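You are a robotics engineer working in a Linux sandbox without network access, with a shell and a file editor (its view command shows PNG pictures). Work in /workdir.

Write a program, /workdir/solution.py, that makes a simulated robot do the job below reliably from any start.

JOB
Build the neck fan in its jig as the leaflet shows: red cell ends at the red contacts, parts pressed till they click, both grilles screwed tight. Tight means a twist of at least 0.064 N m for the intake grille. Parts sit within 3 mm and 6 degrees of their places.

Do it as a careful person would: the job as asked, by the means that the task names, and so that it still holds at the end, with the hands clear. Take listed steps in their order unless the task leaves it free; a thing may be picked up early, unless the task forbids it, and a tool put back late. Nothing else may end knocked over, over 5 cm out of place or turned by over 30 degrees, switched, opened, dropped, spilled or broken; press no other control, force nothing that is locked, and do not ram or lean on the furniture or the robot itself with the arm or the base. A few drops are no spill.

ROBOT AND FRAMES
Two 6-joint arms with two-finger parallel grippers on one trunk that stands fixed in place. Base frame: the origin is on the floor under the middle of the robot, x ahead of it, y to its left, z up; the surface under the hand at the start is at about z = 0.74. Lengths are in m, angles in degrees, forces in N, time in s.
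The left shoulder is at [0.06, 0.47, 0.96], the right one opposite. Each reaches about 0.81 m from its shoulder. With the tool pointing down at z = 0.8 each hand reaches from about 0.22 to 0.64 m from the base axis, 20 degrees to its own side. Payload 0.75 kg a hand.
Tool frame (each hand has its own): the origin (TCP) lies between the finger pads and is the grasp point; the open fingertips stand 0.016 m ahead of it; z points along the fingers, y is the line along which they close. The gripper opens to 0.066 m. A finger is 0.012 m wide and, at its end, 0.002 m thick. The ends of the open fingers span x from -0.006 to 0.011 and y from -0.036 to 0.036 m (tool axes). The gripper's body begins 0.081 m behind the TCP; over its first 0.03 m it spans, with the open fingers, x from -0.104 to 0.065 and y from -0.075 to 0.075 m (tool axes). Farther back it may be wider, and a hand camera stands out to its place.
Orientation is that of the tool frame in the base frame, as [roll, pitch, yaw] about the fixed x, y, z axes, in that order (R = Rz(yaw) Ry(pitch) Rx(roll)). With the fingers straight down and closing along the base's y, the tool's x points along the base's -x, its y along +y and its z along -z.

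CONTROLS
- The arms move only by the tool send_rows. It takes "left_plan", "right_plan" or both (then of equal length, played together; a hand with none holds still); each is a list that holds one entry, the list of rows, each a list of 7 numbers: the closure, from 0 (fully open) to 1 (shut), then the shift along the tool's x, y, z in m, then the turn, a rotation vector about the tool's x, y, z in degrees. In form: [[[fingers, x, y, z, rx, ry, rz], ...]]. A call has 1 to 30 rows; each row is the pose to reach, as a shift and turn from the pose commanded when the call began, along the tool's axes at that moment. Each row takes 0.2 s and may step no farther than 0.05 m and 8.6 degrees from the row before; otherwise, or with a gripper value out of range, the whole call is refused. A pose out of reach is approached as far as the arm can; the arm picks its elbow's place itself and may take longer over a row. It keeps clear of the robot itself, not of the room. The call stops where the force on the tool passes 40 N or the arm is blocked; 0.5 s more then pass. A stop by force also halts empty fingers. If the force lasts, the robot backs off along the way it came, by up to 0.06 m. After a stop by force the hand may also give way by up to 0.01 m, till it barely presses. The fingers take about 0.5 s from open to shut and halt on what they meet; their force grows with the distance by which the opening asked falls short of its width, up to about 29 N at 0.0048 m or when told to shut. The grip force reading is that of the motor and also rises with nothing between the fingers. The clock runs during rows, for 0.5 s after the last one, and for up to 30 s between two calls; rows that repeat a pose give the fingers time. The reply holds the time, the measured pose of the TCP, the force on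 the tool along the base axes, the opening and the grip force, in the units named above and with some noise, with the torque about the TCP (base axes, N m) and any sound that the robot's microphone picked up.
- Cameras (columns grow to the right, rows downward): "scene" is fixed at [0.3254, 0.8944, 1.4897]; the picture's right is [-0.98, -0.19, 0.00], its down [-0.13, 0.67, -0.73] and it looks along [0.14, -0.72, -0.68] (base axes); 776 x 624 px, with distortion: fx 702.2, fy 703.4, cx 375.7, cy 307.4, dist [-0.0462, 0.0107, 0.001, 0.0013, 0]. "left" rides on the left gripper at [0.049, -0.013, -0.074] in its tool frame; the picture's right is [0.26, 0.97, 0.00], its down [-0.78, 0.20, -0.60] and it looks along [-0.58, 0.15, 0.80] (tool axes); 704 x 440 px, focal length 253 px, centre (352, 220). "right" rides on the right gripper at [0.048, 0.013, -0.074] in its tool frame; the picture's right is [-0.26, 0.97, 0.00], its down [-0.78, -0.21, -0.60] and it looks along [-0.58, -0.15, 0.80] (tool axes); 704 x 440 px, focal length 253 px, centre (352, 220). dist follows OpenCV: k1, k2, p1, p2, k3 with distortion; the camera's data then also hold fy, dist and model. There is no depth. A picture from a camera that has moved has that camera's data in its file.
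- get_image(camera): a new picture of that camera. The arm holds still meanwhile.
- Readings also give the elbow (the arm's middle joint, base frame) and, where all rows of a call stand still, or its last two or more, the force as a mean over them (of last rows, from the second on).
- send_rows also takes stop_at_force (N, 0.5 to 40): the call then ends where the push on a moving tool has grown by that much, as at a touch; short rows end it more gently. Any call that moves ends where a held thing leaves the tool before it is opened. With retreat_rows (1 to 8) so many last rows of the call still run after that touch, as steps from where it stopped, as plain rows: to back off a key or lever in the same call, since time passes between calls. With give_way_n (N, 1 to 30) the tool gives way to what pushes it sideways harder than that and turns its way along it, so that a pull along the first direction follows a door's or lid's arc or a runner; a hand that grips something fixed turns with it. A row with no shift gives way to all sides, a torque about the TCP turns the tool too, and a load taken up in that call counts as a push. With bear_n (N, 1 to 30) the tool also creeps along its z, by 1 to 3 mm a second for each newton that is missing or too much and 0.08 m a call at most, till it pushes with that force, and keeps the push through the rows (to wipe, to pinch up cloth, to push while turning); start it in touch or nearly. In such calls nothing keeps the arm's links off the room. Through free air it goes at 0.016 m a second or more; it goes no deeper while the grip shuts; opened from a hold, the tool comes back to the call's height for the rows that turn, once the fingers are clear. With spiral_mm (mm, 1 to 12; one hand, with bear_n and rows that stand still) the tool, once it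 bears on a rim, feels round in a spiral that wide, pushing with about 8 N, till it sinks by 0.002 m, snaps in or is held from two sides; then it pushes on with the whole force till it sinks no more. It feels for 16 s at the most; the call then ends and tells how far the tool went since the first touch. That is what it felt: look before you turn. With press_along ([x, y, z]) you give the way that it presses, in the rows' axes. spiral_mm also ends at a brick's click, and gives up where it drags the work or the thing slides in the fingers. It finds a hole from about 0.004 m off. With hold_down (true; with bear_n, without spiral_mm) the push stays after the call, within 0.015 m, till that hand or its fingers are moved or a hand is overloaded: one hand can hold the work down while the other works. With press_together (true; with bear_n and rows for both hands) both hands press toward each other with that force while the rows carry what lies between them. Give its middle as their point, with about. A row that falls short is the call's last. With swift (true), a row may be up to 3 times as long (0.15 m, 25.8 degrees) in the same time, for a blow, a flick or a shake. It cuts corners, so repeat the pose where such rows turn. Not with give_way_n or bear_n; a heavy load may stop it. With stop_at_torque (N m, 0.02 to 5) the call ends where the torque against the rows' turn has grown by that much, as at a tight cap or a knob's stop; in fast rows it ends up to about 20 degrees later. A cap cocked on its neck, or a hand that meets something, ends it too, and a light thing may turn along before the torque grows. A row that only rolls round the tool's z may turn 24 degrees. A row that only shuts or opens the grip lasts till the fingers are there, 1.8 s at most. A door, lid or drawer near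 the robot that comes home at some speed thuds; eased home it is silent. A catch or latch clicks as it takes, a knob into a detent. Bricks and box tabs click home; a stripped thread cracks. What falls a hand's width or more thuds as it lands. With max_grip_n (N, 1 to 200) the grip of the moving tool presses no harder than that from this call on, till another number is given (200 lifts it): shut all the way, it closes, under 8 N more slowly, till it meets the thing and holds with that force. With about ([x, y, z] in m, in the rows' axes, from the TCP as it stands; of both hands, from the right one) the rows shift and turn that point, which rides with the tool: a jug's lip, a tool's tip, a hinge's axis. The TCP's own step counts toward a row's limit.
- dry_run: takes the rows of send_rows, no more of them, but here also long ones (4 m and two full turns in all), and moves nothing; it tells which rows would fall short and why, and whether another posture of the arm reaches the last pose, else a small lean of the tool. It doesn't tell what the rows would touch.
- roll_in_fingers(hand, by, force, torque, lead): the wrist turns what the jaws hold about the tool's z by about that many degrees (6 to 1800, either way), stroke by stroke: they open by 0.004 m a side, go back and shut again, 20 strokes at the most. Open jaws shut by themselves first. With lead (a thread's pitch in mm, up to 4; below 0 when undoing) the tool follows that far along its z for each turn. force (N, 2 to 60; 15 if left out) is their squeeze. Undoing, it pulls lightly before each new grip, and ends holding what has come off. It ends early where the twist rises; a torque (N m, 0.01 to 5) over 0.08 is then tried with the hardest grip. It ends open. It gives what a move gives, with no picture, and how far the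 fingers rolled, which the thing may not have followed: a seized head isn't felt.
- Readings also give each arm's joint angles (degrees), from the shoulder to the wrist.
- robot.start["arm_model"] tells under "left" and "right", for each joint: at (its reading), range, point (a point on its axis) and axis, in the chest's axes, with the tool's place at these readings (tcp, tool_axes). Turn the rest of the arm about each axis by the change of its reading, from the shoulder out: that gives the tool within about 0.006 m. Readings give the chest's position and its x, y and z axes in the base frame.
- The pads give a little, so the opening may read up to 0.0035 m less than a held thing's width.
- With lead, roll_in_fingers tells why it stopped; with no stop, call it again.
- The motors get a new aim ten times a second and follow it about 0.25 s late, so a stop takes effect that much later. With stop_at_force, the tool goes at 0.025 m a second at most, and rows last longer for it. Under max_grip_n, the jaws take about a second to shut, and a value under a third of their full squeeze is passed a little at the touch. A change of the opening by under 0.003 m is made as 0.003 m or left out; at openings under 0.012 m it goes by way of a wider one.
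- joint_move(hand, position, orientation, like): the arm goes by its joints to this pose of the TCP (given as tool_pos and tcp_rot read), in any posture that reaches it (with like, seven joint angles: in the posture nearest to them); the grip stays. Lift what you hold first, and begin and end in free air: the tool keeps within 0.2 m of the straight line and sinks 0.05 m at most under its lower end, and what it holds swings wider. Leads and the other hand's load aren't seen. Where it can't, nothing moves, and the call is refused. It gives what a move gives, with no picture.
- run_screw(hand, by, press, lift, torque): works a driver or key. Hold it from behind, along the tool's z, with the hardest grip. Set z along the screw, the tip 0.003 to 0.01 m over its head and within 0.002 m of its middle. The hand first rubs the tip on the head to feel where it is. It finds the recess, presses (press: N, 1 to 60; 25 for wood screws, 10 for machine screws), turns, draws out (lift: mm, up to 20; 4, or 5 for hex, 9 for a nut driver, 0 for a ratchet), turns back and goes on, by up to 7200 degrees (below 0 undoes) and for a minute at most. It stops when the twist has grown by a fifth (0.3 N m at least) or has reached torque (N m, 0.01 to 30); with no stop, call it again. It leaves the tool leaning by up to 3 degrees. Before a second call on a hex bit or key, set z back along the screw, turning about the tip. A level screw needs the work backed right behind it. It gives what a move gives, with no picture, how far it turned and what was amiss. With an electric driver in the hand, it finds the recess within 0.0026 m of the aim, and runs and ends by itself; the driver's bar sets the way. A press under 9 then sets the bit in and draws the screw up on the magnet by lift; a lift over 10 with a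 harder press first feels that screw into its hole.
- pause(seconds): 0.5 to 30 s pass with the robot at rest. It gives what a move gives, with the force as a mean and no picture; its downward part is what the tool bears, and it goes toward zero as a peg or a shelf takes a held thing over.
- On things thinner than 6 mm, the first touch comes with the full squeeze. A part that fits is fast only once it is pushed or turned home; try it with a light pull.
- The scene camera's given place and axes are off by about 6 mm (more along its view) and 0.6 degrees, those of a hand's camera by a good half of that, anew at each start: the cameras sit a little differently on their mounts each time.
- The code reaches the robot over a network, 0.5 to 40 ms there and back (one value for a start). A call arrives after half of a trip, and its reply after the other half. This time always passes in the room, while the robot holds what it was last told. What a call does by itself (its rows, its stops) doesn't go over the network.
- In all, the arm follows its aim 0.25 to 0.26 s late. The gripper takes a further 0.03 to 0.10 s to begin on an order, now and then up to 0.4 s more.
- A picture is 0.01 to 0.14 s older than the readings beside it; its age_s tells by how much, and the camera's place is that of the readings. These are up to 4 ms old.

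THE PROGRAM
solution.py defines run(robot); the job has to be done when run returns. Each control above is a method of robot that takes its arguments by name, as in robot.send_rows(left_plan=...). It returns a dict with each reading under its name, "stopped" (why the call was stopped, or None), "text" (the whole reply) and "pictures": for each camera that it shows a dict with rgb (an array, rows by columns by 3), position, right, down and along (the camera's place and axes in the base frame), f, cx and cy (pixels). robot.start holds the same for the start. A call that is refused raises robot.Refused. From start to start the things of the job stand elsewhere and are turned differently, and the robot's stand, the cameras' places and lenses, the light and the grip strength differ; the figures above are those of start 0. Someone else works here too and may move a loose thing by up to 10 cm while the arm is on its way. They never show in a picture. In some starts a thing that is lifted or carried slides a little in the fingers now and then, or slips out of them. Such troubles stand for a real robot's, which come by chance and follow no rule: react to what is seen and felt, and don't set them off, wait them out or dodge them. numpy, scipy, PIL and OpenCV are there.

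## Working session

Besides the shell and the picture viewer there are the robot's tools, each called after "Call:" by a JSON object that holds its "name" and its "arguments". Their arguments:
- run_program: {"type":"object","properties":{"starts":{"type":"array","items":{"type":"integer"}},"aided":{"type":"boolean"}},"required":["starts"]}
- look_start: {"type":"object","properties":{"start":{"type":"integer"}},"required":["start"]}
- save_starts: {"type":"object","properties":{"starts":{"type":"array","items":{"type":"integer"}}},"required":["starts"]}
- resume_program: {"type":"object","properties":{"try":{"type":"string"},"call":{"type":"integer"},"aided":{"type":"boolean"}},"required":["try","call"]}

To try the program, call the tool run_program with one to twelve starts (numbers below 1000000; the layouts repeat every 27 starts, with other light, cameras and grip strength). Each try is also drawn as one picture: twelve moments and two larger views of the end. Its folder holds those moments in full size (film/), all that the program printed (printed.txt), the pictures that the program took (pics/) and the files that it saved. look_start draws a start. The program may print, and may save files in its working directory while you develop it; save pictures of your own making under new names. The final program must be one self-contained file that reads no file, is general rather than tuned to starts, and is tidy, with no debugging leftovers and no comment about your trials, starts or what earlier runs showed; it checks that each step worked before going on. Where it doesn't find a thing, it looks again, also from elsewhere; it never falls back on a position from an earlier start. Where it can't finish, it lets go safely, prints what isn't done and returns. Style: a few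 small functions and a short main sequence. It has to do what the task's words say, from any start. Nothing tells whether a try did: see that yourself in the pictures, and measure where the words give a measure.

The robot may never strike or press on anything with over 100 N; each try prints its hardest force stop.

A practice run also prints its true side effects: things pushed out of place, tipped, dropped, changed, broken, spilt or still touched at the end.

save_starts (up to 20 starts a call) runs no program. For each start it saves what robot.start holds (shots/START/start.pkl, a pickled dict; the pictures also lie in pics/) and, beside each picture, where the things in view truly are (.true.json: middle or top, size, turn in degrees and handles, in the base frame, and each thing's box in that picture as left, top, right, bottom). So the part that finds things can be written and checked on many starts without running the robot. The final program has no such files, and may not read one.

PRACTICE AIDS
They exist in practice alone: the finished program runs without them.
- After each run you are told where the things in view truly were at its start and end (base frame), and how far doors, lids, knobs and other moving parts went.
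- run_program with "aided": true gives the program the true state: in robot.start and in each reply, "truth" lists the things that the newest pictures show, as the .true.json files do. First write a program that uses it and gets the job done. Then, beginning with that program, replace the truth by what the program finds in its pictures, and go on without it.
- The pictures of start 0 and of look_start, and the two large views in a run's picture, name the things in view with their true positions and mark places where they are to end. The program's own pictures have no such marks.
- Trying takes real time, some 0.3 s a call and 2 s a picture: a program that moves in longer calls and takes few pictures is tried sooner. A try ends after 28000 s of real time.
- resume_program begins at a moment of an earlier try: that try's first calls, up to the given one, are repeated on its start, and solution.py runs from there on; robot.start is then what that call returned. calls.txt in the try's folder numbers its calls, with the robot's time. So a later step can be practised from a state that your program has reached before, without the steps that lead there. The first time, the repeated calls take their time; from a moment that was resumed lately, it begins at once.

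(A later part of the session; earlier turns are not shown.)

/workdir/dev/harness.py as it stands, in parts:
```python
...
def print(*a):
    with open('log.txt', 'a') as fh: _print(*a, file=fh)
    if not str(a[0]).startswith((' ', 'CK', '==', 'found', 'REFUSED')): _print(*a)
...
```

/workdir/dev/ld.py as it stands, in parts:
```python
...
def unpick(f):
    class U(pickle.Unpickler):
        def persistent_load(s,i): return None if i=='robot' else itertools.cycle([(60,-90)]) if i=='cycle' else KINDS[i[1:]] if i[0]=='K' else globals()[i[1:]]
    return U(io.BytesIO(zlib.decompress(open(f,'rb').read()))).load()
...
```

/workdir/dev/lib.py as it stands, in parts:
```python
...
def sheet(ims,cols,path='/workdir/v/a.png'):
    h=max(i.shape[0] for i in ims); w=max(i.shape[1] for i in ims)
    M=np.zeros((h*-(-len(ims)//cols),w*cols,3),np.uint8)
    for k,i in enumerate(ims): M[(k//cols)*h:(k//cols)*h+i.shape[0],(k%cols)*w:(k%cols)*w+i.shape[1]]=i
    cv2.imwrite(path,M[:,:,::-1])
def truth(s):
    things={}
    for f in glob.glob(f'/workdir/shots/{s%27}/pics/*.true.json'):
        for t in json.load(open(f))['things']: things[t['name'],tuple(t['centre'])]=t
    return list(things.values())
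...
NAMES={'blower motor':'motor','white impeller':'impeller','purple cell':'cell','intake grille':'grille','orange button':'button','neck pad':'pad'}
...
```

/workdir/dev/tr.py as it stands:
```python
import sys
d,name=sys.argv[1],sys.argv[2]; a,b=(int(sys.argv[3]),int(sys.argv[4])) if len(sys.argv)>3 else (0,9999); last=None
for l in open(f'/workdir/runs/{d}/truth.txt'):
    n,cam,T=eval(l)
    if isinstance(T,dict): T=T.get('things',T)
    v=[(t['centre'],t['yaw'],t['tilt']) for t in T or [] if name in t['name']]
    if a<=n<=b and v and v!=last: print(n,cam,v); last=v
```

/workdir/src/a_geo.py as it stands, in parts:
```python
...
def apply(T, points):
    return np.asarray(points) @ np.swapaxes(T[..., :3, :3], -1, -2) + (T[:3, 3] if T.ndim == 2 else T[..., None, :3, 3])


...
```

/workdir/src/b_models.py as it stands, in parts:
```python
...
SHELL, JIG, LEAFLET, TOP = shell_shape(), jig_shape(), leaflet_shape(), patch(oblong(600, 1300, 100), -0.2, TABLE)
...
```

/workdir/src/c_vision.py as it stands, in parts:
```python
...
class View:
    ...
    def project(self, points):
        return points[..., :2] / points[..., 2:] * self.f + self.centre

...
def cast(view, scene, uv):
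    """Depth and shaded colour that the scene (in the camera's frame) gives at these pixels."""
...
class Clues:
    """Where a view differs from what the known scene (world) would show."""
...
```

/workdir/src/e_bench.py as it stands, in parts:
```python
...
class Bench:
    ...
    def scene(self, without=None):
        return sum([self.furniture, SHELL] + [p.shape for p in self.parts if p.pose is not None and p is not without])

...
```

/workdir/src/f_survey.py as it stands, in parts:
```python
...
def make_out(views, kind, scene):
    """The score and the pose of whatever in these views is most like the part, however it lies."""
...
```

```bash
cd /workdir/dev; grep "CK 10 862" -A75 ../runs/042_start109/log.txt | cut -c1-240; python tr.py 042_start109 grille 800 1500 | cut -c1-200
```

```text
CK 10 862
== grille right to [-84.   0.] from [  56.62 -191.78   -0.37] lean 0.1 0.0 width 47.2 t 1359.3 cost 1.66 tilts [0.1 0. ]
  sight 0.03 -0.18 [-2.78 -3.25 -0.02  0.01  0.   -0.  ]
    snap 54
grille: it is not where it was
CK 10 865
  hunt [  56.62 -191.78] -0.0 [ -14.32 -216.61   -3.44   -0.88   -1.45   63.66]
  hunt [-70   0] 0.24 [ -13.47 -217.75    7.59 -163.89  -74.06   -0.85]
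  closer 0.26 [ -12.07 -217.31    6.8    42.25 -173.74   -2.84]
== grille right to [-105.6  -124.16] from [ -12.07 -217.31    6.8 ] lean 37.87 50.0 width 47.2 t 1400.9 cost 9.69 tilts [177.83  90.  ]
  sight 0.78 0.46 [-1.66 -0.48  1.55 -0.94 -1.38 -0.  ]
    snap 55
   lower 9.61 2.0/8.1/1 1.2/6.5/0 0.9/2.9/1 1.2/-0.4/0 drag 2.1
  sight 0.74 0.56 [ 0.46 -0.95 -0.08 -0.69 -0.88 -0.  ]
    snap 56
   lower 0.5 1.4/8.8/0 0.6/6.8/0 0.4/4.1/0 0.8/0.8/1 0.4/0.7/0 drag 2.2
  closed 46.7 47.2 32.9 [0.51 1.81 0.98]
  load 0.73 [-0.48  1.59 -0.45 -0.48  2.44  1.37] wide 0.73 [-0.4   1.61 -0.7  -0.5   2.42  1.53] 46.7
   lower -8 1.6/10.4/-1 2.3/8.0/-1 1.0/7.4/2 1.3/7.2/7 drag 1.95
  down [-105.04 -122.96   22.83  -90.81   52.25   90.46] [-1.9 -3.4  8.6]
CK 10 919
== grille left to [-21.92 286.8 ] from [-105.04 -122.96   22.83] lean 24.08 36.0 width 47.2 t 1390.6 cost 3.46 tilts [90.08 30.  ]
  sight 0.59 0.83 [-5.38 -2.74 -1.01 -0.35 -0.23  0.71]
    snap 57
   lower 32.3 3.4/13.1/0 1.3/6.4/0 2.1/3.2/-0 2.1/3.1/1 0.9/1.2/1 0.3/-0.0/0 drag 1.4
  sight 0.55 0.81 [ 0.21  0.38  0.08 -0.39 -0.21  0.47]
    snap 58
   lower 0.5 0.7/11.0/-0 0.9/8.8/0 0.3/5.1/0 1.7/-1.4/-0 2.0/-2.9/0 0.3/-2.2/-0 drag 1.4
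  closed 45.2 47.2 32.7 [-0.22 -0.35 -1.8 ]
  load 0.7 [ 0.32 -0.31 -0.49  0.32  1.23  1.02] wide 0.7 [ 0.35 -0.36 -0.57  0.91  1.2   0.84] 45.2
   lower -8 1.5/9.3/0 0.6/6.3/-0 0.6/5.8/4 0.5/5.7/9 drag 1.25
  down [-21.46 287.05  10.51 -39.63  10.31 145.52] [-2.7  1.3 10.4]
CK 10 958
== grille left FINAL [ 0. 66.] from [-21.46 287.05   0.  ] lean 0.0 0.0 width 47.2 t 1574.9 cost 0.09 tilts [0. 0.]
  sight 0.84 0.77 [-5.85  2.3  -0.23  0.05  0.01  0.  ]
    snap 59
   lower 12.62 2.2/10.5/-0 1.4/7.8/0 0.9/4.6/1 0.5/0.9/0 0.4/-0.8/-0 drag 1.3
  sight 0.77 0.67 [-0.26  0.23  0.35 -0.19 -0.06 -0.  ]
    snap 60
   lower 0.5 0.4/10.9/-0 0.4/8.5/0 0.5/5.9/0 0.6/3.5/0 2.4/-0.5/-0 0.7/-0.6/-0 drag 2.0
  closed 45.5 47.2 32.3 [ 0.22 -0.13 -0.34]
  load 0.59 [-0.2   0.24  0.46  0.76 -0.89  0.29] wide 0.59 [-0.25  0.21  0.56  1.07 -1.17 -1.6 ] 45.5
  shell 0.8 [ 0.62  1.29 -0.42  0.09 -0.14  0.22] [0.22 0.23 0.6 ]
    snap 61
   lower 14 2.2/12.4/-1 0.4/8.3/-1 0.3/6.0/0 1.4/0.9/0 3.0/-1.2/-0 0.5/-1.7/0 drag 0.7
  load 0.67 [-0.25  0.09  0.52  0.91 -0.79  0.1 ] wide 0.67 [-0.31  0.06  0.63  1.35 -1.01 -1.36] 45.5
  shell 0.8 [ 0.78  1.47 -0.2  -0.   -0.03  0.25] [0.17 0.15 0.39]
    snap 62
   lower 8.5 0.2/3.6/0 1.3/2.5/1 1.6/2.3/0 0.5/1.3/0 0.6/1.2/1 0.6/1.1/1 1.3/-0.1/1 1.1/-0.4/1 3.0/-1.9/0 1.4/-2.1/-0 1.2/-2.2/1 1.4/-2.3/0 0.5/-2.4/-1 drag 1.0
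   lower -5 0.5/11.1/-1 1.1/11.0/-0 1.2/10.6/3 1.4/10.5/7 drag 1.0
  touch [ 1.09 -0.87  5.48] [-1.6  1.7  8.2]
  spiral [ 2.35 -1.89  5.39] [ 4.  -3.7  9. ]
  load 0.64 [-0.3   0.09  0.59  0.77 -1.01 -0.17] wide 0.63 [-0.33  0.09  0.68  1.14 -1.34 -0.8 ] 45.5
  shell 0.82 [ 0.59  1.27 -1.01  0.17 -0.2   0.08] [0.22 0.21 0.62]
    snap 63
   lower 14 1.2/9.1/0 1.1/7.4/1 1.7/1.7/0 1.4/-0.9/-0 drag 1.4
  load 0.69 [-0.19  0.11  0.36  0.91 -0.58  0.29] wide 0.69 [-0.23  0.09  0.46  1.2  -0.83 -0.52] 45.5
  shell 0.81 [ 0.63  1.45 -0.46  0.01 -0.1   0.14] [0.17 0.15 0.41]
    snap 64
   lower 8.5 1.3/4.4/-0 2.1/2.6/-0 0.6/2.2/-1 0.5/1.1/-0 0.5/1.0/0 0.7/-0.6/0 1.9/-1.6/0 1.4/-1.9/-1 1.4/-2.0/-0 2.0/-2.2/-0 0.5/-2.5/-1 drag 1.5
   lower -5 0.5/11.0/-1 0.3/10.9/2 1.0/10.9/4 1.5/10.8/5 drag 1.5
  touch [ 0.8  -1.23  5.81] [-1.1  0.7  6.8]
  spiral [ 3.26 -2.64  5.78] [ 6.4 -6.5  8. ]
  load 0.63 [-0.33  0.07  0.59  0.61 -1.15 -0.5 ] wide 0.62 [-0.39  0.06  0.73  0.93 -1.4  -2.54] 45.5
  shell 0.8 [ 0.64  1.29 -0.77  0.13 -0.19  0.25] [0.22 0.21 0.58]
    snap 65
   lower 14 2.8/7.4/-2 1.4/3.7/-2 0.1/2.4/-0 0.3/1.3/0 1.3/1.1/1 3.0/-2.0/0 1.2/-2.6/-0 drag 0.8
  load 0.65 [-0.21  0.06  0.43  0.71 -0.68 -0.23] wide 0.65 [-0.29  0.06  0.56  1.15 -0.91 -2.39] 45.5
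  shell 0.82 [ 0.54  1.64 -0.7   0.04 -0.1   0.14] [0.16 0.14 0.39]
    snap 66
   lower 8.5 0.8/3.1/-0 0.7/1.5/0 0.8/0.2/1 0.9/0.1/0 1.2/0.2/-1 0.6/0.2/-1 drag 0.6
   lower -5 0.6/13.7/-1 0.8/12.4/1 0.5/11.2/3 1.0/11.3/5 drag 0.6
  touch [ 0.45 -0.87  6.27] [-4.2  4.   5.3]
  spiral [-1.78 -0.41  5.92] [ 5.7 -5.8  8.4]
    [ 1058 STOPPED stopped in row 7 (left hand): the held thing left the tool; the commanded pose is now the measured one ]
grille: it slipped out of the fingers
813 right [([0.476, -0.173, 0.745], 127.0, 0), ([0.458, -0.28, 0.745], -88.0, 0)]
865 right [([0.427, -0.191, 0.745], 118.0, 0), ([0.458, -0.28, 0.745], -88.0, 0)]
871 right [([0.406, -0.199, 0.745], 118.0, 0), ([0.458, -0.28, 0.745], -88.0, 0)]
908 right [([0.312, -0.1, 0.826], 29.0, 90), ([0.458, -0.28, 0.745], -88.0, 0)]
924 left [([0.308, -0.102, 0.763], 30.0, 90), ([0.458, -0.28, 0.745], -88.0, 0)]
947 left [([0.393, 0.306, 0.821], -13.0, 151), ([0.458, -0.28, 0.745], -88.0, 0)]
961 left [([0.391, 0.308, 0.745], -13.0, 180), ([0.458, -0.28, 0.745], -88.0, 0)]
980 left [([0.417, 0.091, 0.835], -29.0, 178), ([0.458, -0.28, 0.745], -88.0, 0)]
989 left [([0.42, 0.087, 0.793], -28.0, 178), ([0.458, -0.28, 0.745], -88.0, 0)]
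1010 left [([0.42, 0.086, 0.851], -28.0, 178), ([0.458, -0.28, 0.745], -88.0, 0)]
1017 left [([0.42, 0.088, 0.794], -29.0, 178), ([0.458, -0.28, 0.745], -88.0, 0)]
1036 left [([0.42, 0.085, 0.85], -28.0, 179), ([0.458, -0.28, 0.745], -88.0, 0)]
1046 left [([0.421, 0.087, 0.792], -29.0, 178), ([0.458, -0.28, 0.745], -88.0, 0)]
1065 left [([0.411, 0.087, 0.785], -31.0, 168), ([0.458, -0.28, 0.745], -88.0, 0)]
1173 right [([0.411, 0.087, 0.785], -31.0, 168), ([0.419, 0.082, 0.832], 152.0, 1)]
1189 right [([0.408, 0.086, 0.785], -29.0, 174), ([0.42, 0.087, 0.796], 151.0, 2)]
1195 right [([0.423, 0.073, 0.785], -27.0, 170), ([0.44, 0.077, 0.861], 151.0, 5)]
1210 right [([0.422, 0.072, 0.787], -27.0, 177), ([0.421, 0.088, 0.796], 152.0, 4)]
1217 right [([0.422, 0.069, 0.783], -26.0, 168), ([0.422, 0.088, 0.853], 151.0, 6)]
1229 right [([0.421, 0.068, 0.786], -27.0, 178), ([0.422, 0.088, 0.797], 151.0, 3)]
1245 right [([0.42, 0.065, 0.783], -26.0, 168), ([0.441, -0.219, 0.807], -75.0, 5)]
1259 right [([0.42, 0.065, 0.783], -26.0, 168), ([0.443, -0.22, 0.745], -75.0, 0)]
1278 right [([0.42, 0.065, 0.783], -26.0, 168), ([0.332, 0.016, 0.8], -62.0, 2)]
1294 left [([0.42, 0.065, 0.783], -26.0, 168), ([0.339, 0.023, 0.745], -62.0, 0)]
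1315 left [([0.42, 0.065, 0.783], -26.0, 168), ([0.411, 0.09, 0.822], -137.0, 3)]
1323 left [([0.42, 0.066, 0.786], -26.0, 177), ([0.42, 0.087, 0.797], -137.0, 3)]
1332 left [([0.429, 0.026, 0.76], -10.0, 180), ([0.426, 0.082, 0.855], -136.0, 10)]
1340 left [([0.429, 0.026, 0.76], -10.0, 180), ([0.42, 0.086, 0.795], -135.0, 2)]
1359 left [([0.429, 0.026, 0.76], -10.0, 180), ([0.421, 0.086, 0.783], 105.0, 0)]
1376 left [([0.429, 0.026, 0.76], -10.0, 180), ([0.421, 0.086, 0.783], -65.0, 0)]
1395 left [([0.429, 0.026, 0.76], -10.0, 180), ([0.421, 0.086, 0.782], 125.0, 0)]
1411 left [([0.429, 0.026, 0.76], -10.0, 180), ([0.421, 0.086, 0.782], -45.0, 0)]
1428 left [([0.429, 0.026, 0.76], -10.0, 180), ([0.421, 0.086, 0.782], 144.0, 0)]
1446 left [([0.429, 0.026, 0.76], -10.0, 180), ([0.421, 0.087, 0.781], -25.0, 0)]
1469 left [([0.429, 0.026, 0.76], -10.0, 180), ([0.421, 0.087, 0.781], -136.0, 0)]
```

```bash
cd /workdir/dev; for s in 108 109 116 119 117; do echo "### $s"; grep -E "^CK|hunt|closer|^found|^[a-z ]+: " ../runs/042_start$s/log.txt | awk '/^CK/{ck=$0;next} /^found/{if(seen)print;next} {seen=1; if(ck){print ck; ck=""} print}' | head -${N:-42} | cut -c1-130; done; ls ../runs/042_start109/hv* | wc -l
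```

```text
### 108
CK 00 101
motor: it is not where it was
CK 00 112
  hunt [-144.7  -190.71] 0.29 [ -67.31 -160.35   -1.26   -1.25    1.86  177.25]
  closer 0.32 [ -67.71 -159.95   -1.7     0.97   -0.28  146.08]
CK 06 499
switch board: no hand can take it to its place
CK 06 499
  hunt [243.41 359.26] 0.0 [-67.27 -30.74   6.92  73.96  24.83 114.72]
  hunt [-70   0] 0.0 [-222.32 -228.71   50.94   30.58 -146.19   73.58]
  hunt [130   0] 0.12 [334.27 158.07  24.42  47.93 -32.86 -95.04]
  closer 0.02 [348.38 204.9   33.79 -22.66 -63.78  88.3 ]
  hunt [ -70 -220] 0.04 [-221.81 -203.72   49.11   -1.51 -127.26  -24.32]
  hunt [ 130 -220] -0.0 [ 351.89  -98.95   21.21   56.55   54.27 -132.97]
  hunt [-70 220] 0.03 [337.53 155.54  22.13 -51.81  21.69 136.87]
  hunt [130 220] 0.17 [347.24 205.29  33.78  56.25 -22.59 -90.22]
  closer 0.07 [339.55 154.31  24.15 -77.82  23.6  123.15]
  hunt [ -70 -420] 0.02 [ 358.7  -138.75    6.8    53.76  -26.57 -141.88]
  hunt [ 130 -420] 0.0 [ 365.22 -142.93    6.88   59.1   -12.49   56.84]
  hunt [-70 420] 0.0 [  -4.33  640.79   -6.85   62.5   -35.91 -118.98]
  hunt [130 420] 0.01 [110.21 643.5   -1.34  19.83  50.18 -75.29]
found charge board [  24.61 -194.59   -0.27  -97.18] [np.float64(0.52)]
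found socket cover [ 91.57 209.04  -0.79  13.37] [np.float64(0.77)]
found button cover [218.65 331.66  -0.39 179.81] [np.float64(0.81)]
found grille [ 139.69 -180.04   -0.28    0.  ] [np.float64(0.65)]
found grille [ 156.8  -284.67   -0.16   -0.  ] [np.float64(0.63)]
found pad [ 229.97 -261.86    0.06  178.97] [np.float64(0.77)]
found button [ -66.83 -228.02   -0.04    0.  ] [np.float64(0.62)]
switch board: it was not found
CK 06 612
  hunt [243.41 359.26] 0.0 [-71.34 -29.4    7.61  65.97  58.38   3.97]
  hunt [-70   0] 0.0 [-225.95 -236.27   44.07   10.   -131.36   54.78]
  hunt [130   0] 0.13 [333.78 157.75  24.75  48.31 -33.3  -95.83]
  closer 0.05 [346.68 202.5   31.9  -41.32  12.58 142.65]
  hunt [ -70 -220] 0.02 [-229.27 -222.01   36.42  -18.27   36.44    4.03]
  hunt [ 130 -220] -0.0 [363.56 -84.08  11.77  79.46 -27.39  60.57]
  hunt [-70 220] 0.03 [ 339.41  145.66   22.86  -28.98  -98.35 -137.07]
  hunt [130 220] 0.11 [347.4  205.93  32.78 -31.83 -58.4   73.2 ]
  closer 0.05 [337.87 155.62  25.7  -12.9  -30.82 -40.68]
  hunt [ -70 -420] 0.02 [ 362.43 -139.94    6.24   48.98  -16.42 -148.03]
  hunt [ 130 -420] 0.0 [ 355.08 -146.1    11.88   52.39   22.74  -34.26]
  hunt [-70 420] -0.01 [296.97 171.06  38.71  28.56 -25.27  45.05]
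### 109
CK 06 429
switch board: it slipped out of the fingers
CK 06 453
  hunt [  8.99 140.98] 0.07 [ 44.62 149.41   8.19  94.22  72.35 -66.48]
  closer 0.11 [ 44.07 149.36   8.84  68.79 -89.23  51.76]
  hunt [-70   0] 0.16 [ 43.59 148.22  10.46  95.15  73.7  -66.56]
  closer 0.1 [  43.45  147.75    8.02  -19.66 -129.23  111.38]
  hunt [130   0] 0.07 [288.44  42.68  32.26  -9.38 -47.74 -20.73]
  closer 0 False
  hunt [ -70 -220] 0.12 [282.88  -2.62  22.02 -12.37  13.83 -65.44]
  closer 0 False
  hunt [ 130 -220] 0.0 [ 363.83 -292.26    6.61    1.23  -50.96  103.33]
  hunt [-70 220] 0.05 [282.25  -9.37  23.22 -22.89  23.82 -19.44]
  hunt [130 220] 0.08 [  44.8   148.75    6.81  -21.77 -131.95  104.38]
  closer 0.09 [  43.04  147.54    8.29  -15.47 -128.12  111.53]
  hunt [ -70 -420] 0.03 [ 375.96 -294.09    3.39  119.45   45.43 -116.39]
  hunt [ 130 -420] 0.01 [ 290.08 -640.79   -3.21    3.7    64.24   60.25]
  hunt [-70 420] 0.0 [ 357.36  120.05   11.39   63.05 -104.39  -27.38]
  hunt [130 420] 0.0 [341.93 110.81   1.52 -15.58 -14.69  97.65]
found switch board [ 45.65 149.68   9.91  51.71] [np.float64(0.35)]
found charge board [-89.9  -29.9   -0.29 -70.11] [np.float64(0.51)]
found socket cover [113.23 218.36  -0.45   2.84] [np.float64(0.79)]
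found button cover [ 28.33 334.02  -0.64  57.15] [np.float64(0.81)]
found grille [  56.62 -191.78   -0.37    0.  ] [np.float64(0.59)]
found grille [  39.4  -300.14   -0.23    0.  ] [np.float64(0.46)]
found pad [ 180.15 -303.32   -0.12    9.1 ] [np.float64(0.74)]
found button [-151.55 -159.02   -0.33    0.  ] [np.float64(0.72)]
switch board: it was not found
CK 10 862
grille: it is not where it was
CK 10 865
  hunt [  56.62 -191.78] -0.0 [ -14.32 -216.61   -3.44   -0.88   -1.45   63.66]
  hunt [-70   0] 0.24 [ -13.47 -217.75    7.59 -163.89  -74.06   -0.85]
  closer 0.26 [ -12.07 -217.31    6.8    42.25 -173.74   -2.84]
CK 10 958
grille: it slipped out of the fingers
CK 10 1058
  hunt [-6.53 67.72] 0.08 [ -6.65  63.95  39.83 105.38 138.83  -4.05]
  closer 0.03 [ -7.75  65.93  40.35 -13.21  -7.   120.53]
  hunt [-70   0] 0.22 [ -8.16  65.98  41.15   7.85 -10.46 -83.83]
  closer 0.03 [ -7.41  66.29  41.56  -7.16 -12.52  85.81]
  hunt [130   0] 0.04 [-7.07 66.38 37.38  5.02 27.13 29.86]
### 116
CK 07 528
charge board: it is not where it was
CK 07 531
  hunt [ -89.88 -156.59] 0.31 [ -91.14 -152.06   -1.22    1.57   -0.17  -54.83]
  closer 0.28 [ -90.43 -152.47   -2.51    0.49   -0.87  -55.33]
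### 119
CK 04 352
cell: it slipped out of the fingers
CK 04 374
  hunt [-100.72  167.82] 0.31 [-101.86  166.62   13.5     0.22    0.27  -19.78]
  closer 0.16 [-102.29  166.36   14.51   -3.01    2.09  -19.28]
CK 08 704
socket cover: it does not click
CK 08 801
  hunt [55. 66.] 0.14 [-4.8  54.69 24.73 18.07  1.55  2.48]
  closer 0.03 [  1.    49.71  32.2  -16.07   5.65   5.29]
  hunt [-70   0] -0.0 [-0.44 51.68 17.43 15.32  0.04  3.33]
  hunt [130   0] 0.02 [-6.64 75.73 16.26  0.38 -9.31 -7.19]
  hunt [ -70 -220] 0.0 [318.08 554.32   4.56 -21.17  15.2  -66.09]
  hunt [ 130 -220] 0.0 [348.   353.46  -1.16 -17.41  15.74 -88.8 ]
  hunt [-70 220] 0.0 [ -0.27  45.16   7.22 -11.22  -7.74   6.58]
  hunt [130 220] 0.0 [-360.83  566.3    17.99  -10.51   19.96  -83.36]
  hunt [ -70 -420] 0.0 [375.93  22.65  30.32 -18.24   5.7  158.99]
  hunt [ 130 -420] 0.0 [ 316.82 -169.81   11.65   -6.8   -42.49  118.31]
  hunt [-70 420] 0.0 [445.82  97.25 -37.68  32.27   9.24 158.73]
  hunt [130 420] -0.01 [30.83 57.04 17.36 -2.28  6.71 -3.71]
found button cover [  1.32 315.26  -0.65  40.93] [np.float64(0.74)]
found grille [ 110.52 -201.4    -0.18    0.  ] [np.float64(0.62)]
found grille [ 126.81 -314.2    -0.33    0.  ] [np.float64(0.55)]
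found pad [ 210.57 -309.56    0.15 -177.07] [np.float64(0.76)]
found button [ -57.24 -301.64   -0.13   -0.  ] [np.float64(0.8)]
socket cover: it was not found
CK 08 901
  hunt [55. 66.] 0.14 [-4.73 54.53 24.54 16.63  1.57  2.63]
  closer 0.03 [-5.13 55.52 23.21 17.04  1.33  2.53]
  hunt [-70   0] -0.0 [-2.66 53.37 20.98 16.32  0.8   2.77]
  hunt [130   0] 0.02 [-5.28 74.57 16.54  2.02 -6.32 -5.63]
  hunt [ -70 -220] 0.0 [357.75 599.53 -10.41 -25.28  17.59 -86.07]
  hunt [ 130 -220] 0.0 [270.02 316.78  25.61  21.06  10.93 -56.12]
  hunt [-70 220] 0.0 [ 0.13 50.   16.28 15.18 -0.02  3.88]
  hunt [130 220] 0.0 [-355.37  560.9    18.35   -5.2    16.93  -80.7 ]
  hunt [ -70 -420] -0.0 [ 349.19   63.65   37.84   10.2    41.27 -154.67]
  hunt [ 130 -420] 0.0 [ 308.98 -165.46    6.34    3.42  -53.56  112.3 ]
  hunt [-70 420] 0.0 [431.59   1.53  26.09   7.84  33.75 146.9 ]
  hunt [130 420] 0.01 [-0.8  44.22  9.26 -8.26 -4.12  7.61]
found button cover [  1.85 315.26  -0.36  41.  ] [np.float64(0.73)]
found grille [ 111.06 -200.93   -0.08   -0.  ] [np.float64(0.63)]
found grille [ 128.78 -313.93   -0.22   -0.  ] [np.float64(0.61)]
### 117
CK 12 1278
pad: it does not lie on its pegs
CK 12 1343
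  hunt [168.31   0.  ] 0.06 [179.    19.08  17.27  -0.27  -0.79  21.49]
  closer 0 False
  hunt [-70   0] 0.1 [-79.11 102.32  -0.22  -8.71  -7.87 149.41]
  closer 0.05 [133.03  55.51  24.43  -0.65   0.14  57.47]
  hunt [130   0] 0.09 [178.62  24.97  16.33  -0.19  -0.54  25.5 ]
  closer 0 False
  hunt [ -70 -220] 0.06 [125.75 -76.88  30.36  -6.23  -1.7  -74.22]
  closer 0.01 [  70.19  -77.08   23.58    8.35   -5.33 -123.11]
  hunt [ 130 -220] 0.0 [ 386.32 -104.46    1.36  -18.    -10.4   -47.34]
  hunt [-70 220] 0.01 [-32.47 279.73  -3.71 -21.91   0.16 -18.01]
  hunt [130 220] 0.01 [ 100.75   43.55   19.36   -2.4     6.15 -117.51]
  hunt [ -70 -420] -0.0 [ 40.51 -88.28  42.     5.08  30.41 132.05]
  hunt [ 130 -420] 0.0 [ 311.15 -115.41  -12.31   -4.2   -28.67  111.63]
  hunt [-70 420] 0.01 [-26.6  279.65  -8.57  13.01  38.66  16.37]
  hunt [130 420] 0.01 [267.9  635.13   8.14 -31.62 -23.82 -70.86]
found pad [ -3.72 147.87   0.71  86.83] [np.float64(0.29)]
found button [ 119.19 -258.14   -0.01   -0.  ] [np.float64(0.82)]
pad: it was not found
CK 12 1492
pad: it slipped out of the fingers
CK 12 1513
  hunt [164.11   4.09] 0.0 [ 104.72  -38.95   -2.49  -48.25   18.26 -159.14]
  hunt [168.39 116.81] -0.0 [322.26 624.74   3.04 -28.98   5.06  20.73]
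  hunt [172.66 229.53] -0.0 [134.18  30.03   8.6   27.25 -10.75  70.07]
  hunt [-70   0] 0.01 [-52.65 230.98  -0.5  -16.21  13.39 -48.87]
  hunt [130   0] 0.0 [394.74 196.1   35.07  15.98  -1.88 -32.92]
  hunt [ -70 -220] 0.01 [204.9   93.09   0.24  56.35  28.29 160.81]
  hunt [ 130 -220] 0.01 [ 313.65  -76.25  -13.29   44.34   -1.54 -163.61]
  hunt [-70 220] 0.02 [-38.99 247.15  -2.72 -20.31  12.42 -35.94]
  hunt [130 220] 0.01 [394.26 161.5   22.59  10.24   1.55 -64.31]
  hunt [ -70 -420] 0.01 [ 126.58 -641.85  -13.43   33.67   37.44  -95.72]
  hunt [ 130 -420] 0.0 [ 323.23 -110.32   -9.22    4.59  -25.92  103.5 ]
  hunt [-70 420] 0.01 [ 59.21 640.91  -5.27 -35.1   40.48  92.5 ]
  hunt [130 420] 0.0 [273.34 637.07   2.3  -33.82  36.13  87.28]
found button [ 119.85 -258.83   -0.01    0.  ] [np.float64(0.81)]
pad: it was not found
CK 12 1604
  hunt [164.11   4.09] -0.0 [ 403.86 -144.51   -7.45   38.8    22.83  -98.35]
  hunt [168.39 116.81] -0.0 [344.54 633.66   2.43 -23.21  10.74   1.93]
199
```

```bash
cd /workdir/dev; cat > hv.py <<'EOF'
from ld import *
import ast,functools
TN={v:k for k,v in NAMES.items()}
@functools.cache
def truths(run):
    out=[]
    for l in open(f'/workdir/runs/{run}/truth.txt'):
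        n,cam,T=ast.literal_eval(l); out.append((n,T.get('things',T) if isinstance(T,dict) else T or []))
    return out
def origin(run,n):
    L=[(abs(k-n),t['centre']) for k,T in truths(run) for t in T if 'shell' in t['name']]
    c=np.array(min(L)[1])*1000; return np.array([c[0]-83.5,c[1],740])
def where(run,n,name):
    o=origin(run,n)
    L=[(k-n,np.array(t['centre'])*1000-o,t['yaw'],t['tilt']) for k,T in truths(run) for t in T if t['name']==TN.get(name,name) and -12<=k-n<=40]
    return L
def hv(run,n):
    b,k,views=unpick(f'/workdir/runs/{run}/hv_{n}.pkl')
    for v in views: v.rgb=v.rgb.astype(np.float32)
    return b,b.parts[k],views
def calls(run): return sorted(int(f.split('_')[-1][:-4]) for f in glob.glob(f'/workdir/runs/{run}/hv_*.pkl'))
def crop(v,at,r=50,z=3,img=None):
    c=v.project(apply(inv(v.pose),np.array(at,float))); M=np.float32([[z,0,z*(r-c[0])],[0,z,z*(r-c[1])]])
    return cv2.warpAffine(np.clip(v.rgb if img is None else img,0,255).astype(np.uint8),M,(2*r*z,2*r*z),flags=cv2.INTER_CUBIC)
if __name__=='__main__':
    for run in sys.argv[1:]:
        print(run,calls(run)[:40])
EOF
python hv.py 042_start108 042_start109 042_start110 042_start119 042_start130 042_start116; python - <<'EOF'
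import sys; sys.path.insert(0,'/workdir/dev')
from hv import *
ims=[]
for run,n,at in (('042_start108',None,(-60,-37,9)),):
    for n in calls(run)[2:5]:
        b,p,V=hv(run,n); print(n,p.name,where(run,n,p.name)[:1])
        for v in V:
            c=Clues(v,b.scene()+TOP); ims+=[crop(v,at,40,4),crop(v,at,40,4,np.dstack([c.odd*255]*3))]
sheet(ims,4)
EOF
```

```text
042_start108 [123, 129, 505, 510, 514, 518, 524, 531, 537, 541, 545, 551, 556, 561, 566, 618, 623, 627, 631, 636, 643, 649, 653, 657, 663, 668, 673, 678, 722, 727, 731, 735, 740, 747, 753, 757, 761, 767, 772, 777]
042_start109 [462, 466, 472, 477, 482, 486, 492, 496, 501, 505, 509, 515, 519, 524, 528, 873, 880, 884, 1067, 1071, 1077, 1082, 1088, 1092, 1096, 1101, 1105, 1111, 1115, 1120, 1124, 1473, 1482, 1489, 1498, 1505, 1509, 1514, 1518, 1524]
042_start110 [749, 755, 761, 765, 769, 774, 778, 783, 787, 792, 796, 827, 832, 838, 842, 846, 851, 855, 860, 864, 869, 873, 903, 908, 914, 918, 922, 927, 931, 936, 940, 945, 949, 979, 984, 990, 994, 998, 1003, 1007]
042_start119 [383, 387, 806, 814, 823, 832, 836, 840, 845, 852, 857, 861, 867, 872, 905, 913, 921, 930, 934, 938, 943, 950, 955, 959, 965, 970, 1002, 1010, 1018, 1027, 1031, 1035, 1040, 1047, 1052, 1056, 1062, 1067, 1099, 1107]
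042_start130 [1416, 1421, 1425, 1430, 1434, 1439, 1445, 1450, 1454, 1459, 1464, 1497, 1502, 1506, 1511, 1515, 1520, 1526, 1531, 1535, 1540, 1545, 1602, 1607, 1611, 1616, 1620, 1625, 1631, 1636, 1640, 1645, 1650, 1683, 1688, 1692, 1697, 1701, 1706, 1712]
042_start116 [543, 549]
505 switch board [(-3, array([-59.5, -36. ,   9. ]), 45.0, 90)]
510 switch board [(-8, array([-59.5, -36. ,   9. ]), 45.0, 90)]
514 switch board [(-12, array([-59.5, -36. ,   9. ]), 45.0, 90)]
```

View /workdir/v/a.png

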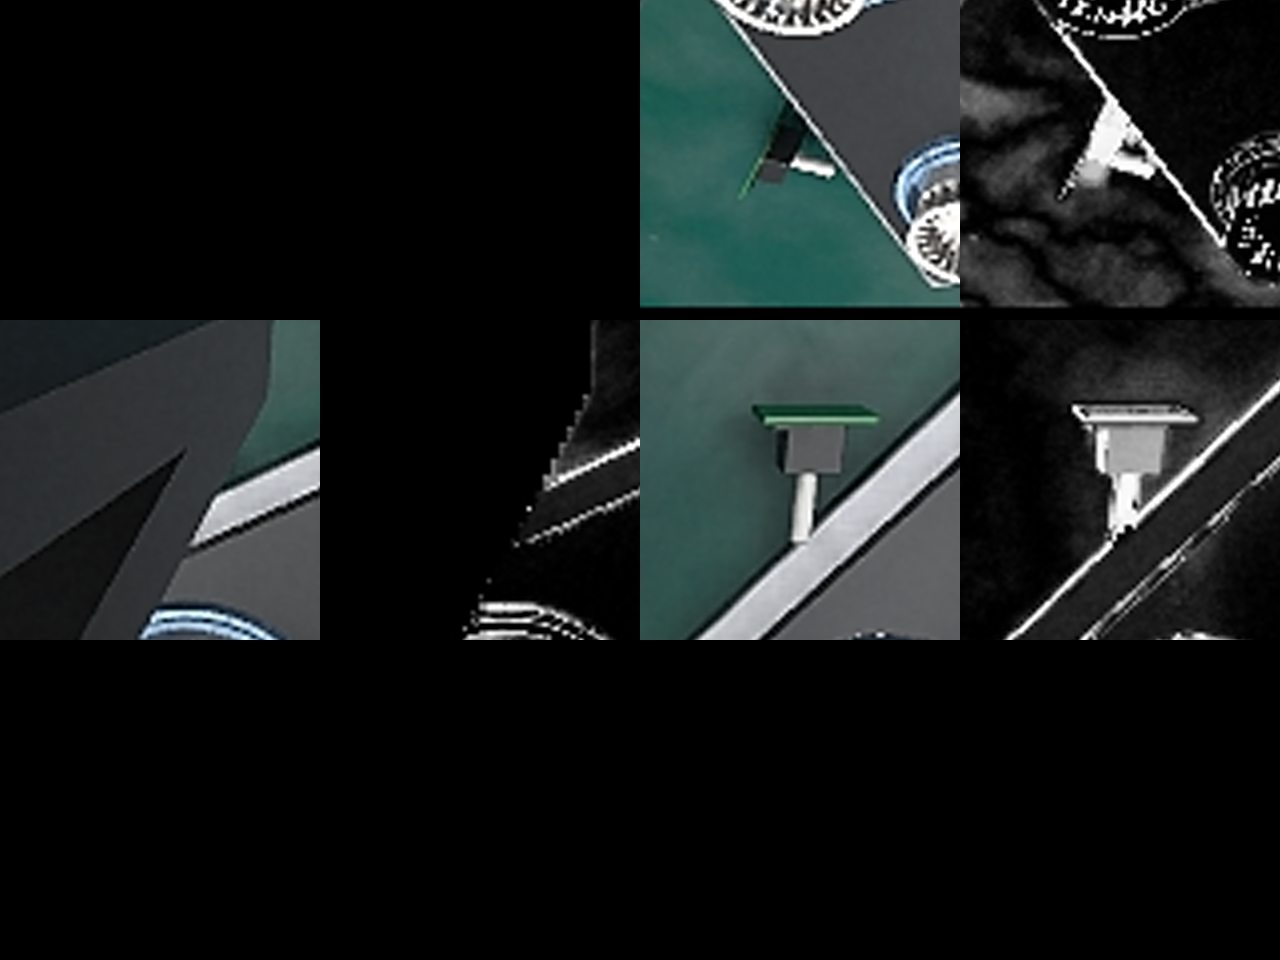

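```bash
cd /workdir/dev; cat > hv2.py <<'EOF'
from hv import *
CASES=[('042_start108',[505,510,514],(-59.5,-36,9)),('042_start109',[462,466,472,477],(47,149,6)),('042_start109',[873,880,884],(-13.5,-219,5)),
('042_start109',[1067,1071,1077,1082],(-8.5,67,45)),('042_start109',[1473,1482,1489,1498],(9.5,6,20)),('042_start110',[749,755,761],(50.5,66,28)),('042_start119',[806,814,823,832],(50,54,32)),
('042_start130',[1416,1421,1425],(120.5,-36,20)),('042_start119',[383,387],(-101,166,14)),('042_start116',[543,549],(-90,-152,8)),('042_start108',[123,129],(-67,-160,5))]
def visible(v,at,b):
    P=apply(inv(v.pose),np.array([at],float)); uv=v.project(P)
    return P[0,2]>0 and (uv>12).all() and (uv<v.size-12).all() and cast(v,v.hand,uv+np.array([[0,0],[8,0],[-8,0],[0,8]]))[0].min()>P[0,2]
def field(b): return cv2.morphologyEx(np.uint8(b.bare),cv2.MORPH_CLOSE,np.ones((15,15)))
if __name__=='__main__':
  ims=[]
  for run,ns,at in CASES:
    k=0
    for n in ns:
        b,p,V=hv(run,n)
        for v in V:
            if visible(v,at,b):
                s,pose=make_out([v],p.kind,b.scene()); c=(pose@p.kind.middle)[:3,3]
                print(run,n,p.name,'dist %.0f'%norm(v.pose[:3,3]-at),'score %.2f'%s,'err',(c-at).round(0),'tilt %.0f'%np.degrees(np.arccos(pose[2,2])),flush=True)
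                if k<1:
                    r=int(p.kind.radius*1.0+22); cl=Clues(v,b.scene()+TOP); k+=1
                    ims+=[cv2.resize(i,(210,210)) for i in (crop(v,at,r,4),crop(v,at,r,4,np.dstack([cl.odd*255]*3)))]
  sheet(ims,6)
EOF
python hv2.py
```

```text
042_start108 505 switch board dist 484 score 0.17 err [398. 247.  48.] tilt 34
042_start108 510 switch board dist 243 score 0.07 err [-156. -190.   50.] tilt 44
042_start109 462 switch board dist 276 score 0.09 err [ 237. -105.   33.] tilt 50
042_start109 462 switch board dist 257 score 0.13 err [ -6. -14.  -1.] tilt 91
042_start109 466 switch board dist 164 score 0.09 err [ 196. -405.   19.] tilt 107
042_start109 466 switch board dist 171 score 0.11 err [ 226. -103.   37.] tilt 56
042_start109 472 switch board dist 285 score 0.03 err [-228. -190.   19.] tilt 10
042_start109 472 switch board dist 411 score 0.14 err [ -8. -11.   6.] tilt 67
042_start109 477 switch board dist 173 score 0.06 err [ 208. -402.   29.] tilt 153
042_start109 477 switch board dist 172 score 0.15 err [ 228. -154.   24.] tilt 58
042_start109 873 grille dist 241 score 0.50 err [-1.  4. -9.] tilt 175
042_start109 880 grille dist 445 score 0.28 err [ 2. -8. -6.] tilt 178
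042_start109 880 grille dist 271 score 0.52 err [ 1.  1. -4.] tilt 179
042_start109 884 grille dist 165 score 0.45 err [ 1.  1. -4.] tilt 177
042_start109 1067 grille dist 193 score 0.28 err [-1. -1.  1.] tilt 13
042_start109 1071 grille dist 149 score 0.29 err [ 1. -2. -1.] tilt 13
042_start109 1077 grille dist 234 score 0.27 err [ 2. -1. -9.] tilt 166
042_start109 1077 grille dist 309 score 0.05 err [-168. -138.  -47.] tilt 48
042_start109 1082 grille dist 151 score 0.31 err [-0. -1.  0.] tilt 12
042_start109 1473 grille dist 284 score 0.24 err [ 1. -3. -4.] tilt 2
042_start109 1473 grille dist 296 score 0.04 err [-185.  -81.  -21.] tilt 53
042_start109 1482 grille dist 164 score 0.08 err [ 5. -4. -4.] tilt 2
042_start109 1482 grille dist 155 score 0.09 err [-111.  138.  -20.] tilt 15
042_start109 1489 grille dist 241 score 0.25 err [-1. -2. -1.] tilt 1
042_start109 1489 grille dist 259 score 0.23 err [-1.  2. -4.] tilt 179
042_start109 1498 grille dist 165 score 0.08 err [11. -7. -9.] tilt 4
042_start109 1498 grille dist 155 score 0.09 err [-112.  138.  -20.] tilt 16
042_start110 749 socket cover dist 221 score 0.07 err [-1. -1.  3.] tilt 5
042_start110 755 socket cover dist 281 score 0.05 err [15. -1. -4.] tilt 18
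042_start110 755 socket cover dist 343 score 0.02 err [-244. -100.   -5.] tilt 2
042_start110 761 socket cover dist 222 score 0.07 err [ 3. -2. -1.] tilt 1
042_start119 806 socket cover dist 214 score 0.19 err [ 2.  0. -2.] tilt 14
042_start119 814 socket cover dist 140 score 0.17 err [-0.  1. -1.] tilt 17
042_start119 823 socket cover dist 279 score 0.16 err [ 6. -2. -7.] tilt 15
042_start119 832 socket cover dist 201 score 0.15 err [ 5. -2. -8.] tilt 15
042_start119 383 cell dist 258 score 0.30 err [ -0.  -4. -13.] tilt 2
042_start119 383 cell dist 246 score 0.45 err [-0.  1. -3.] tilt 4
042_start119 387 cell dist 156 score 0.42 err [-1.  0.  1.] tilt 3
042_start116 543 charge board dist 270 score 0.40 err [-1. -3. -3.] tilt 0
042_start116 543 charge board dist 284 score 0.34 err [-1.  1. -3.] tilt 1
042_start116 549 charge board dist 164 score 0.31 err [-0. -2. -2.] tilt 0
042_start116 549 charge board dist 166 score 0.31 err [-0. -0. -3.] tilt 1
042_start108 123 motor dist 285 score 0.44 err [ 0. -2. -2.] tilt 1
042_start108 123 motor dist 322 score 0.29 err [-0.  0. -2.] tilt 1
042_start108 129 motor dist 181 score 0.48 err [-1. -2. -2.] tilt 0
042_start108 129 motor dist 183 score 0.46 err [-0.  1. -3.] tilt 1
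```

View /workdir/v/a.png

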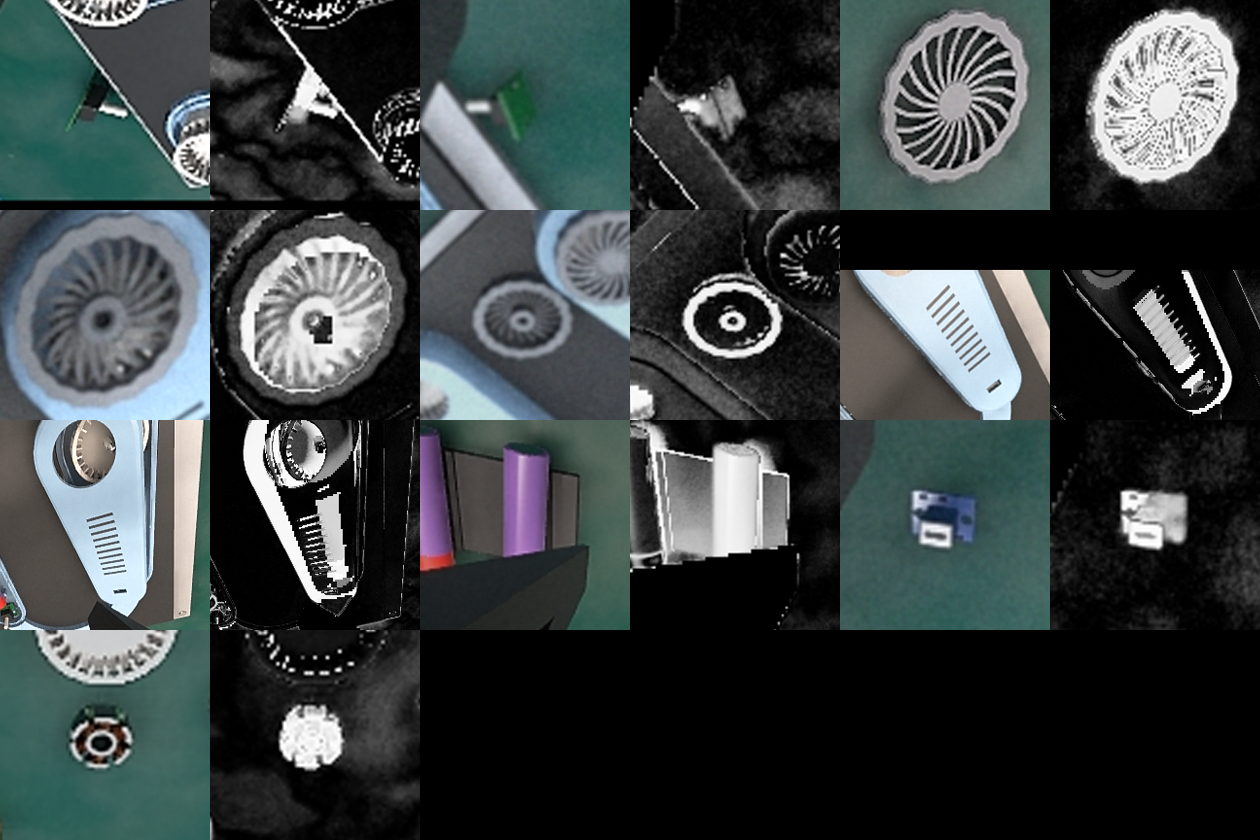

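```bash
cd /workdir/dev; python - <<'EOF'
from hv2 import *
ims=[]
for run,ns,at,r in (('042_start109',[1482,1498,1489,1071,884],None,0),('042_start130',[1416,1421,1425,1430,1497,1502],(120.5,-36,22),18)):
    for n in ns:
        b,p,V=hv(run,n)
        a=at or {1071:(-8.5,67,45),884:(-13.5,-219,5)}.get(n,(9.5,6,20))
        for v in V:
            P=apply(inv(v.pose),np.array([a],float)); uv=v.project(P)[0]
            if (uv>0).all() and (uv<v.size).all():
                rr=int((r or 32)*v.f/P[0,2]); ims.append(cv2.resize(crop(v,a,rr,6),(250,250))); print(n,rr,end='; ')
sheet(ims,6)
EOF
```

```text
1482 57; 1482 53; 1498 56; 1498 52; 1489 47; 1489 44; 1071 56; 884 59; 884 53; 1497 18; 1497 15; 
```

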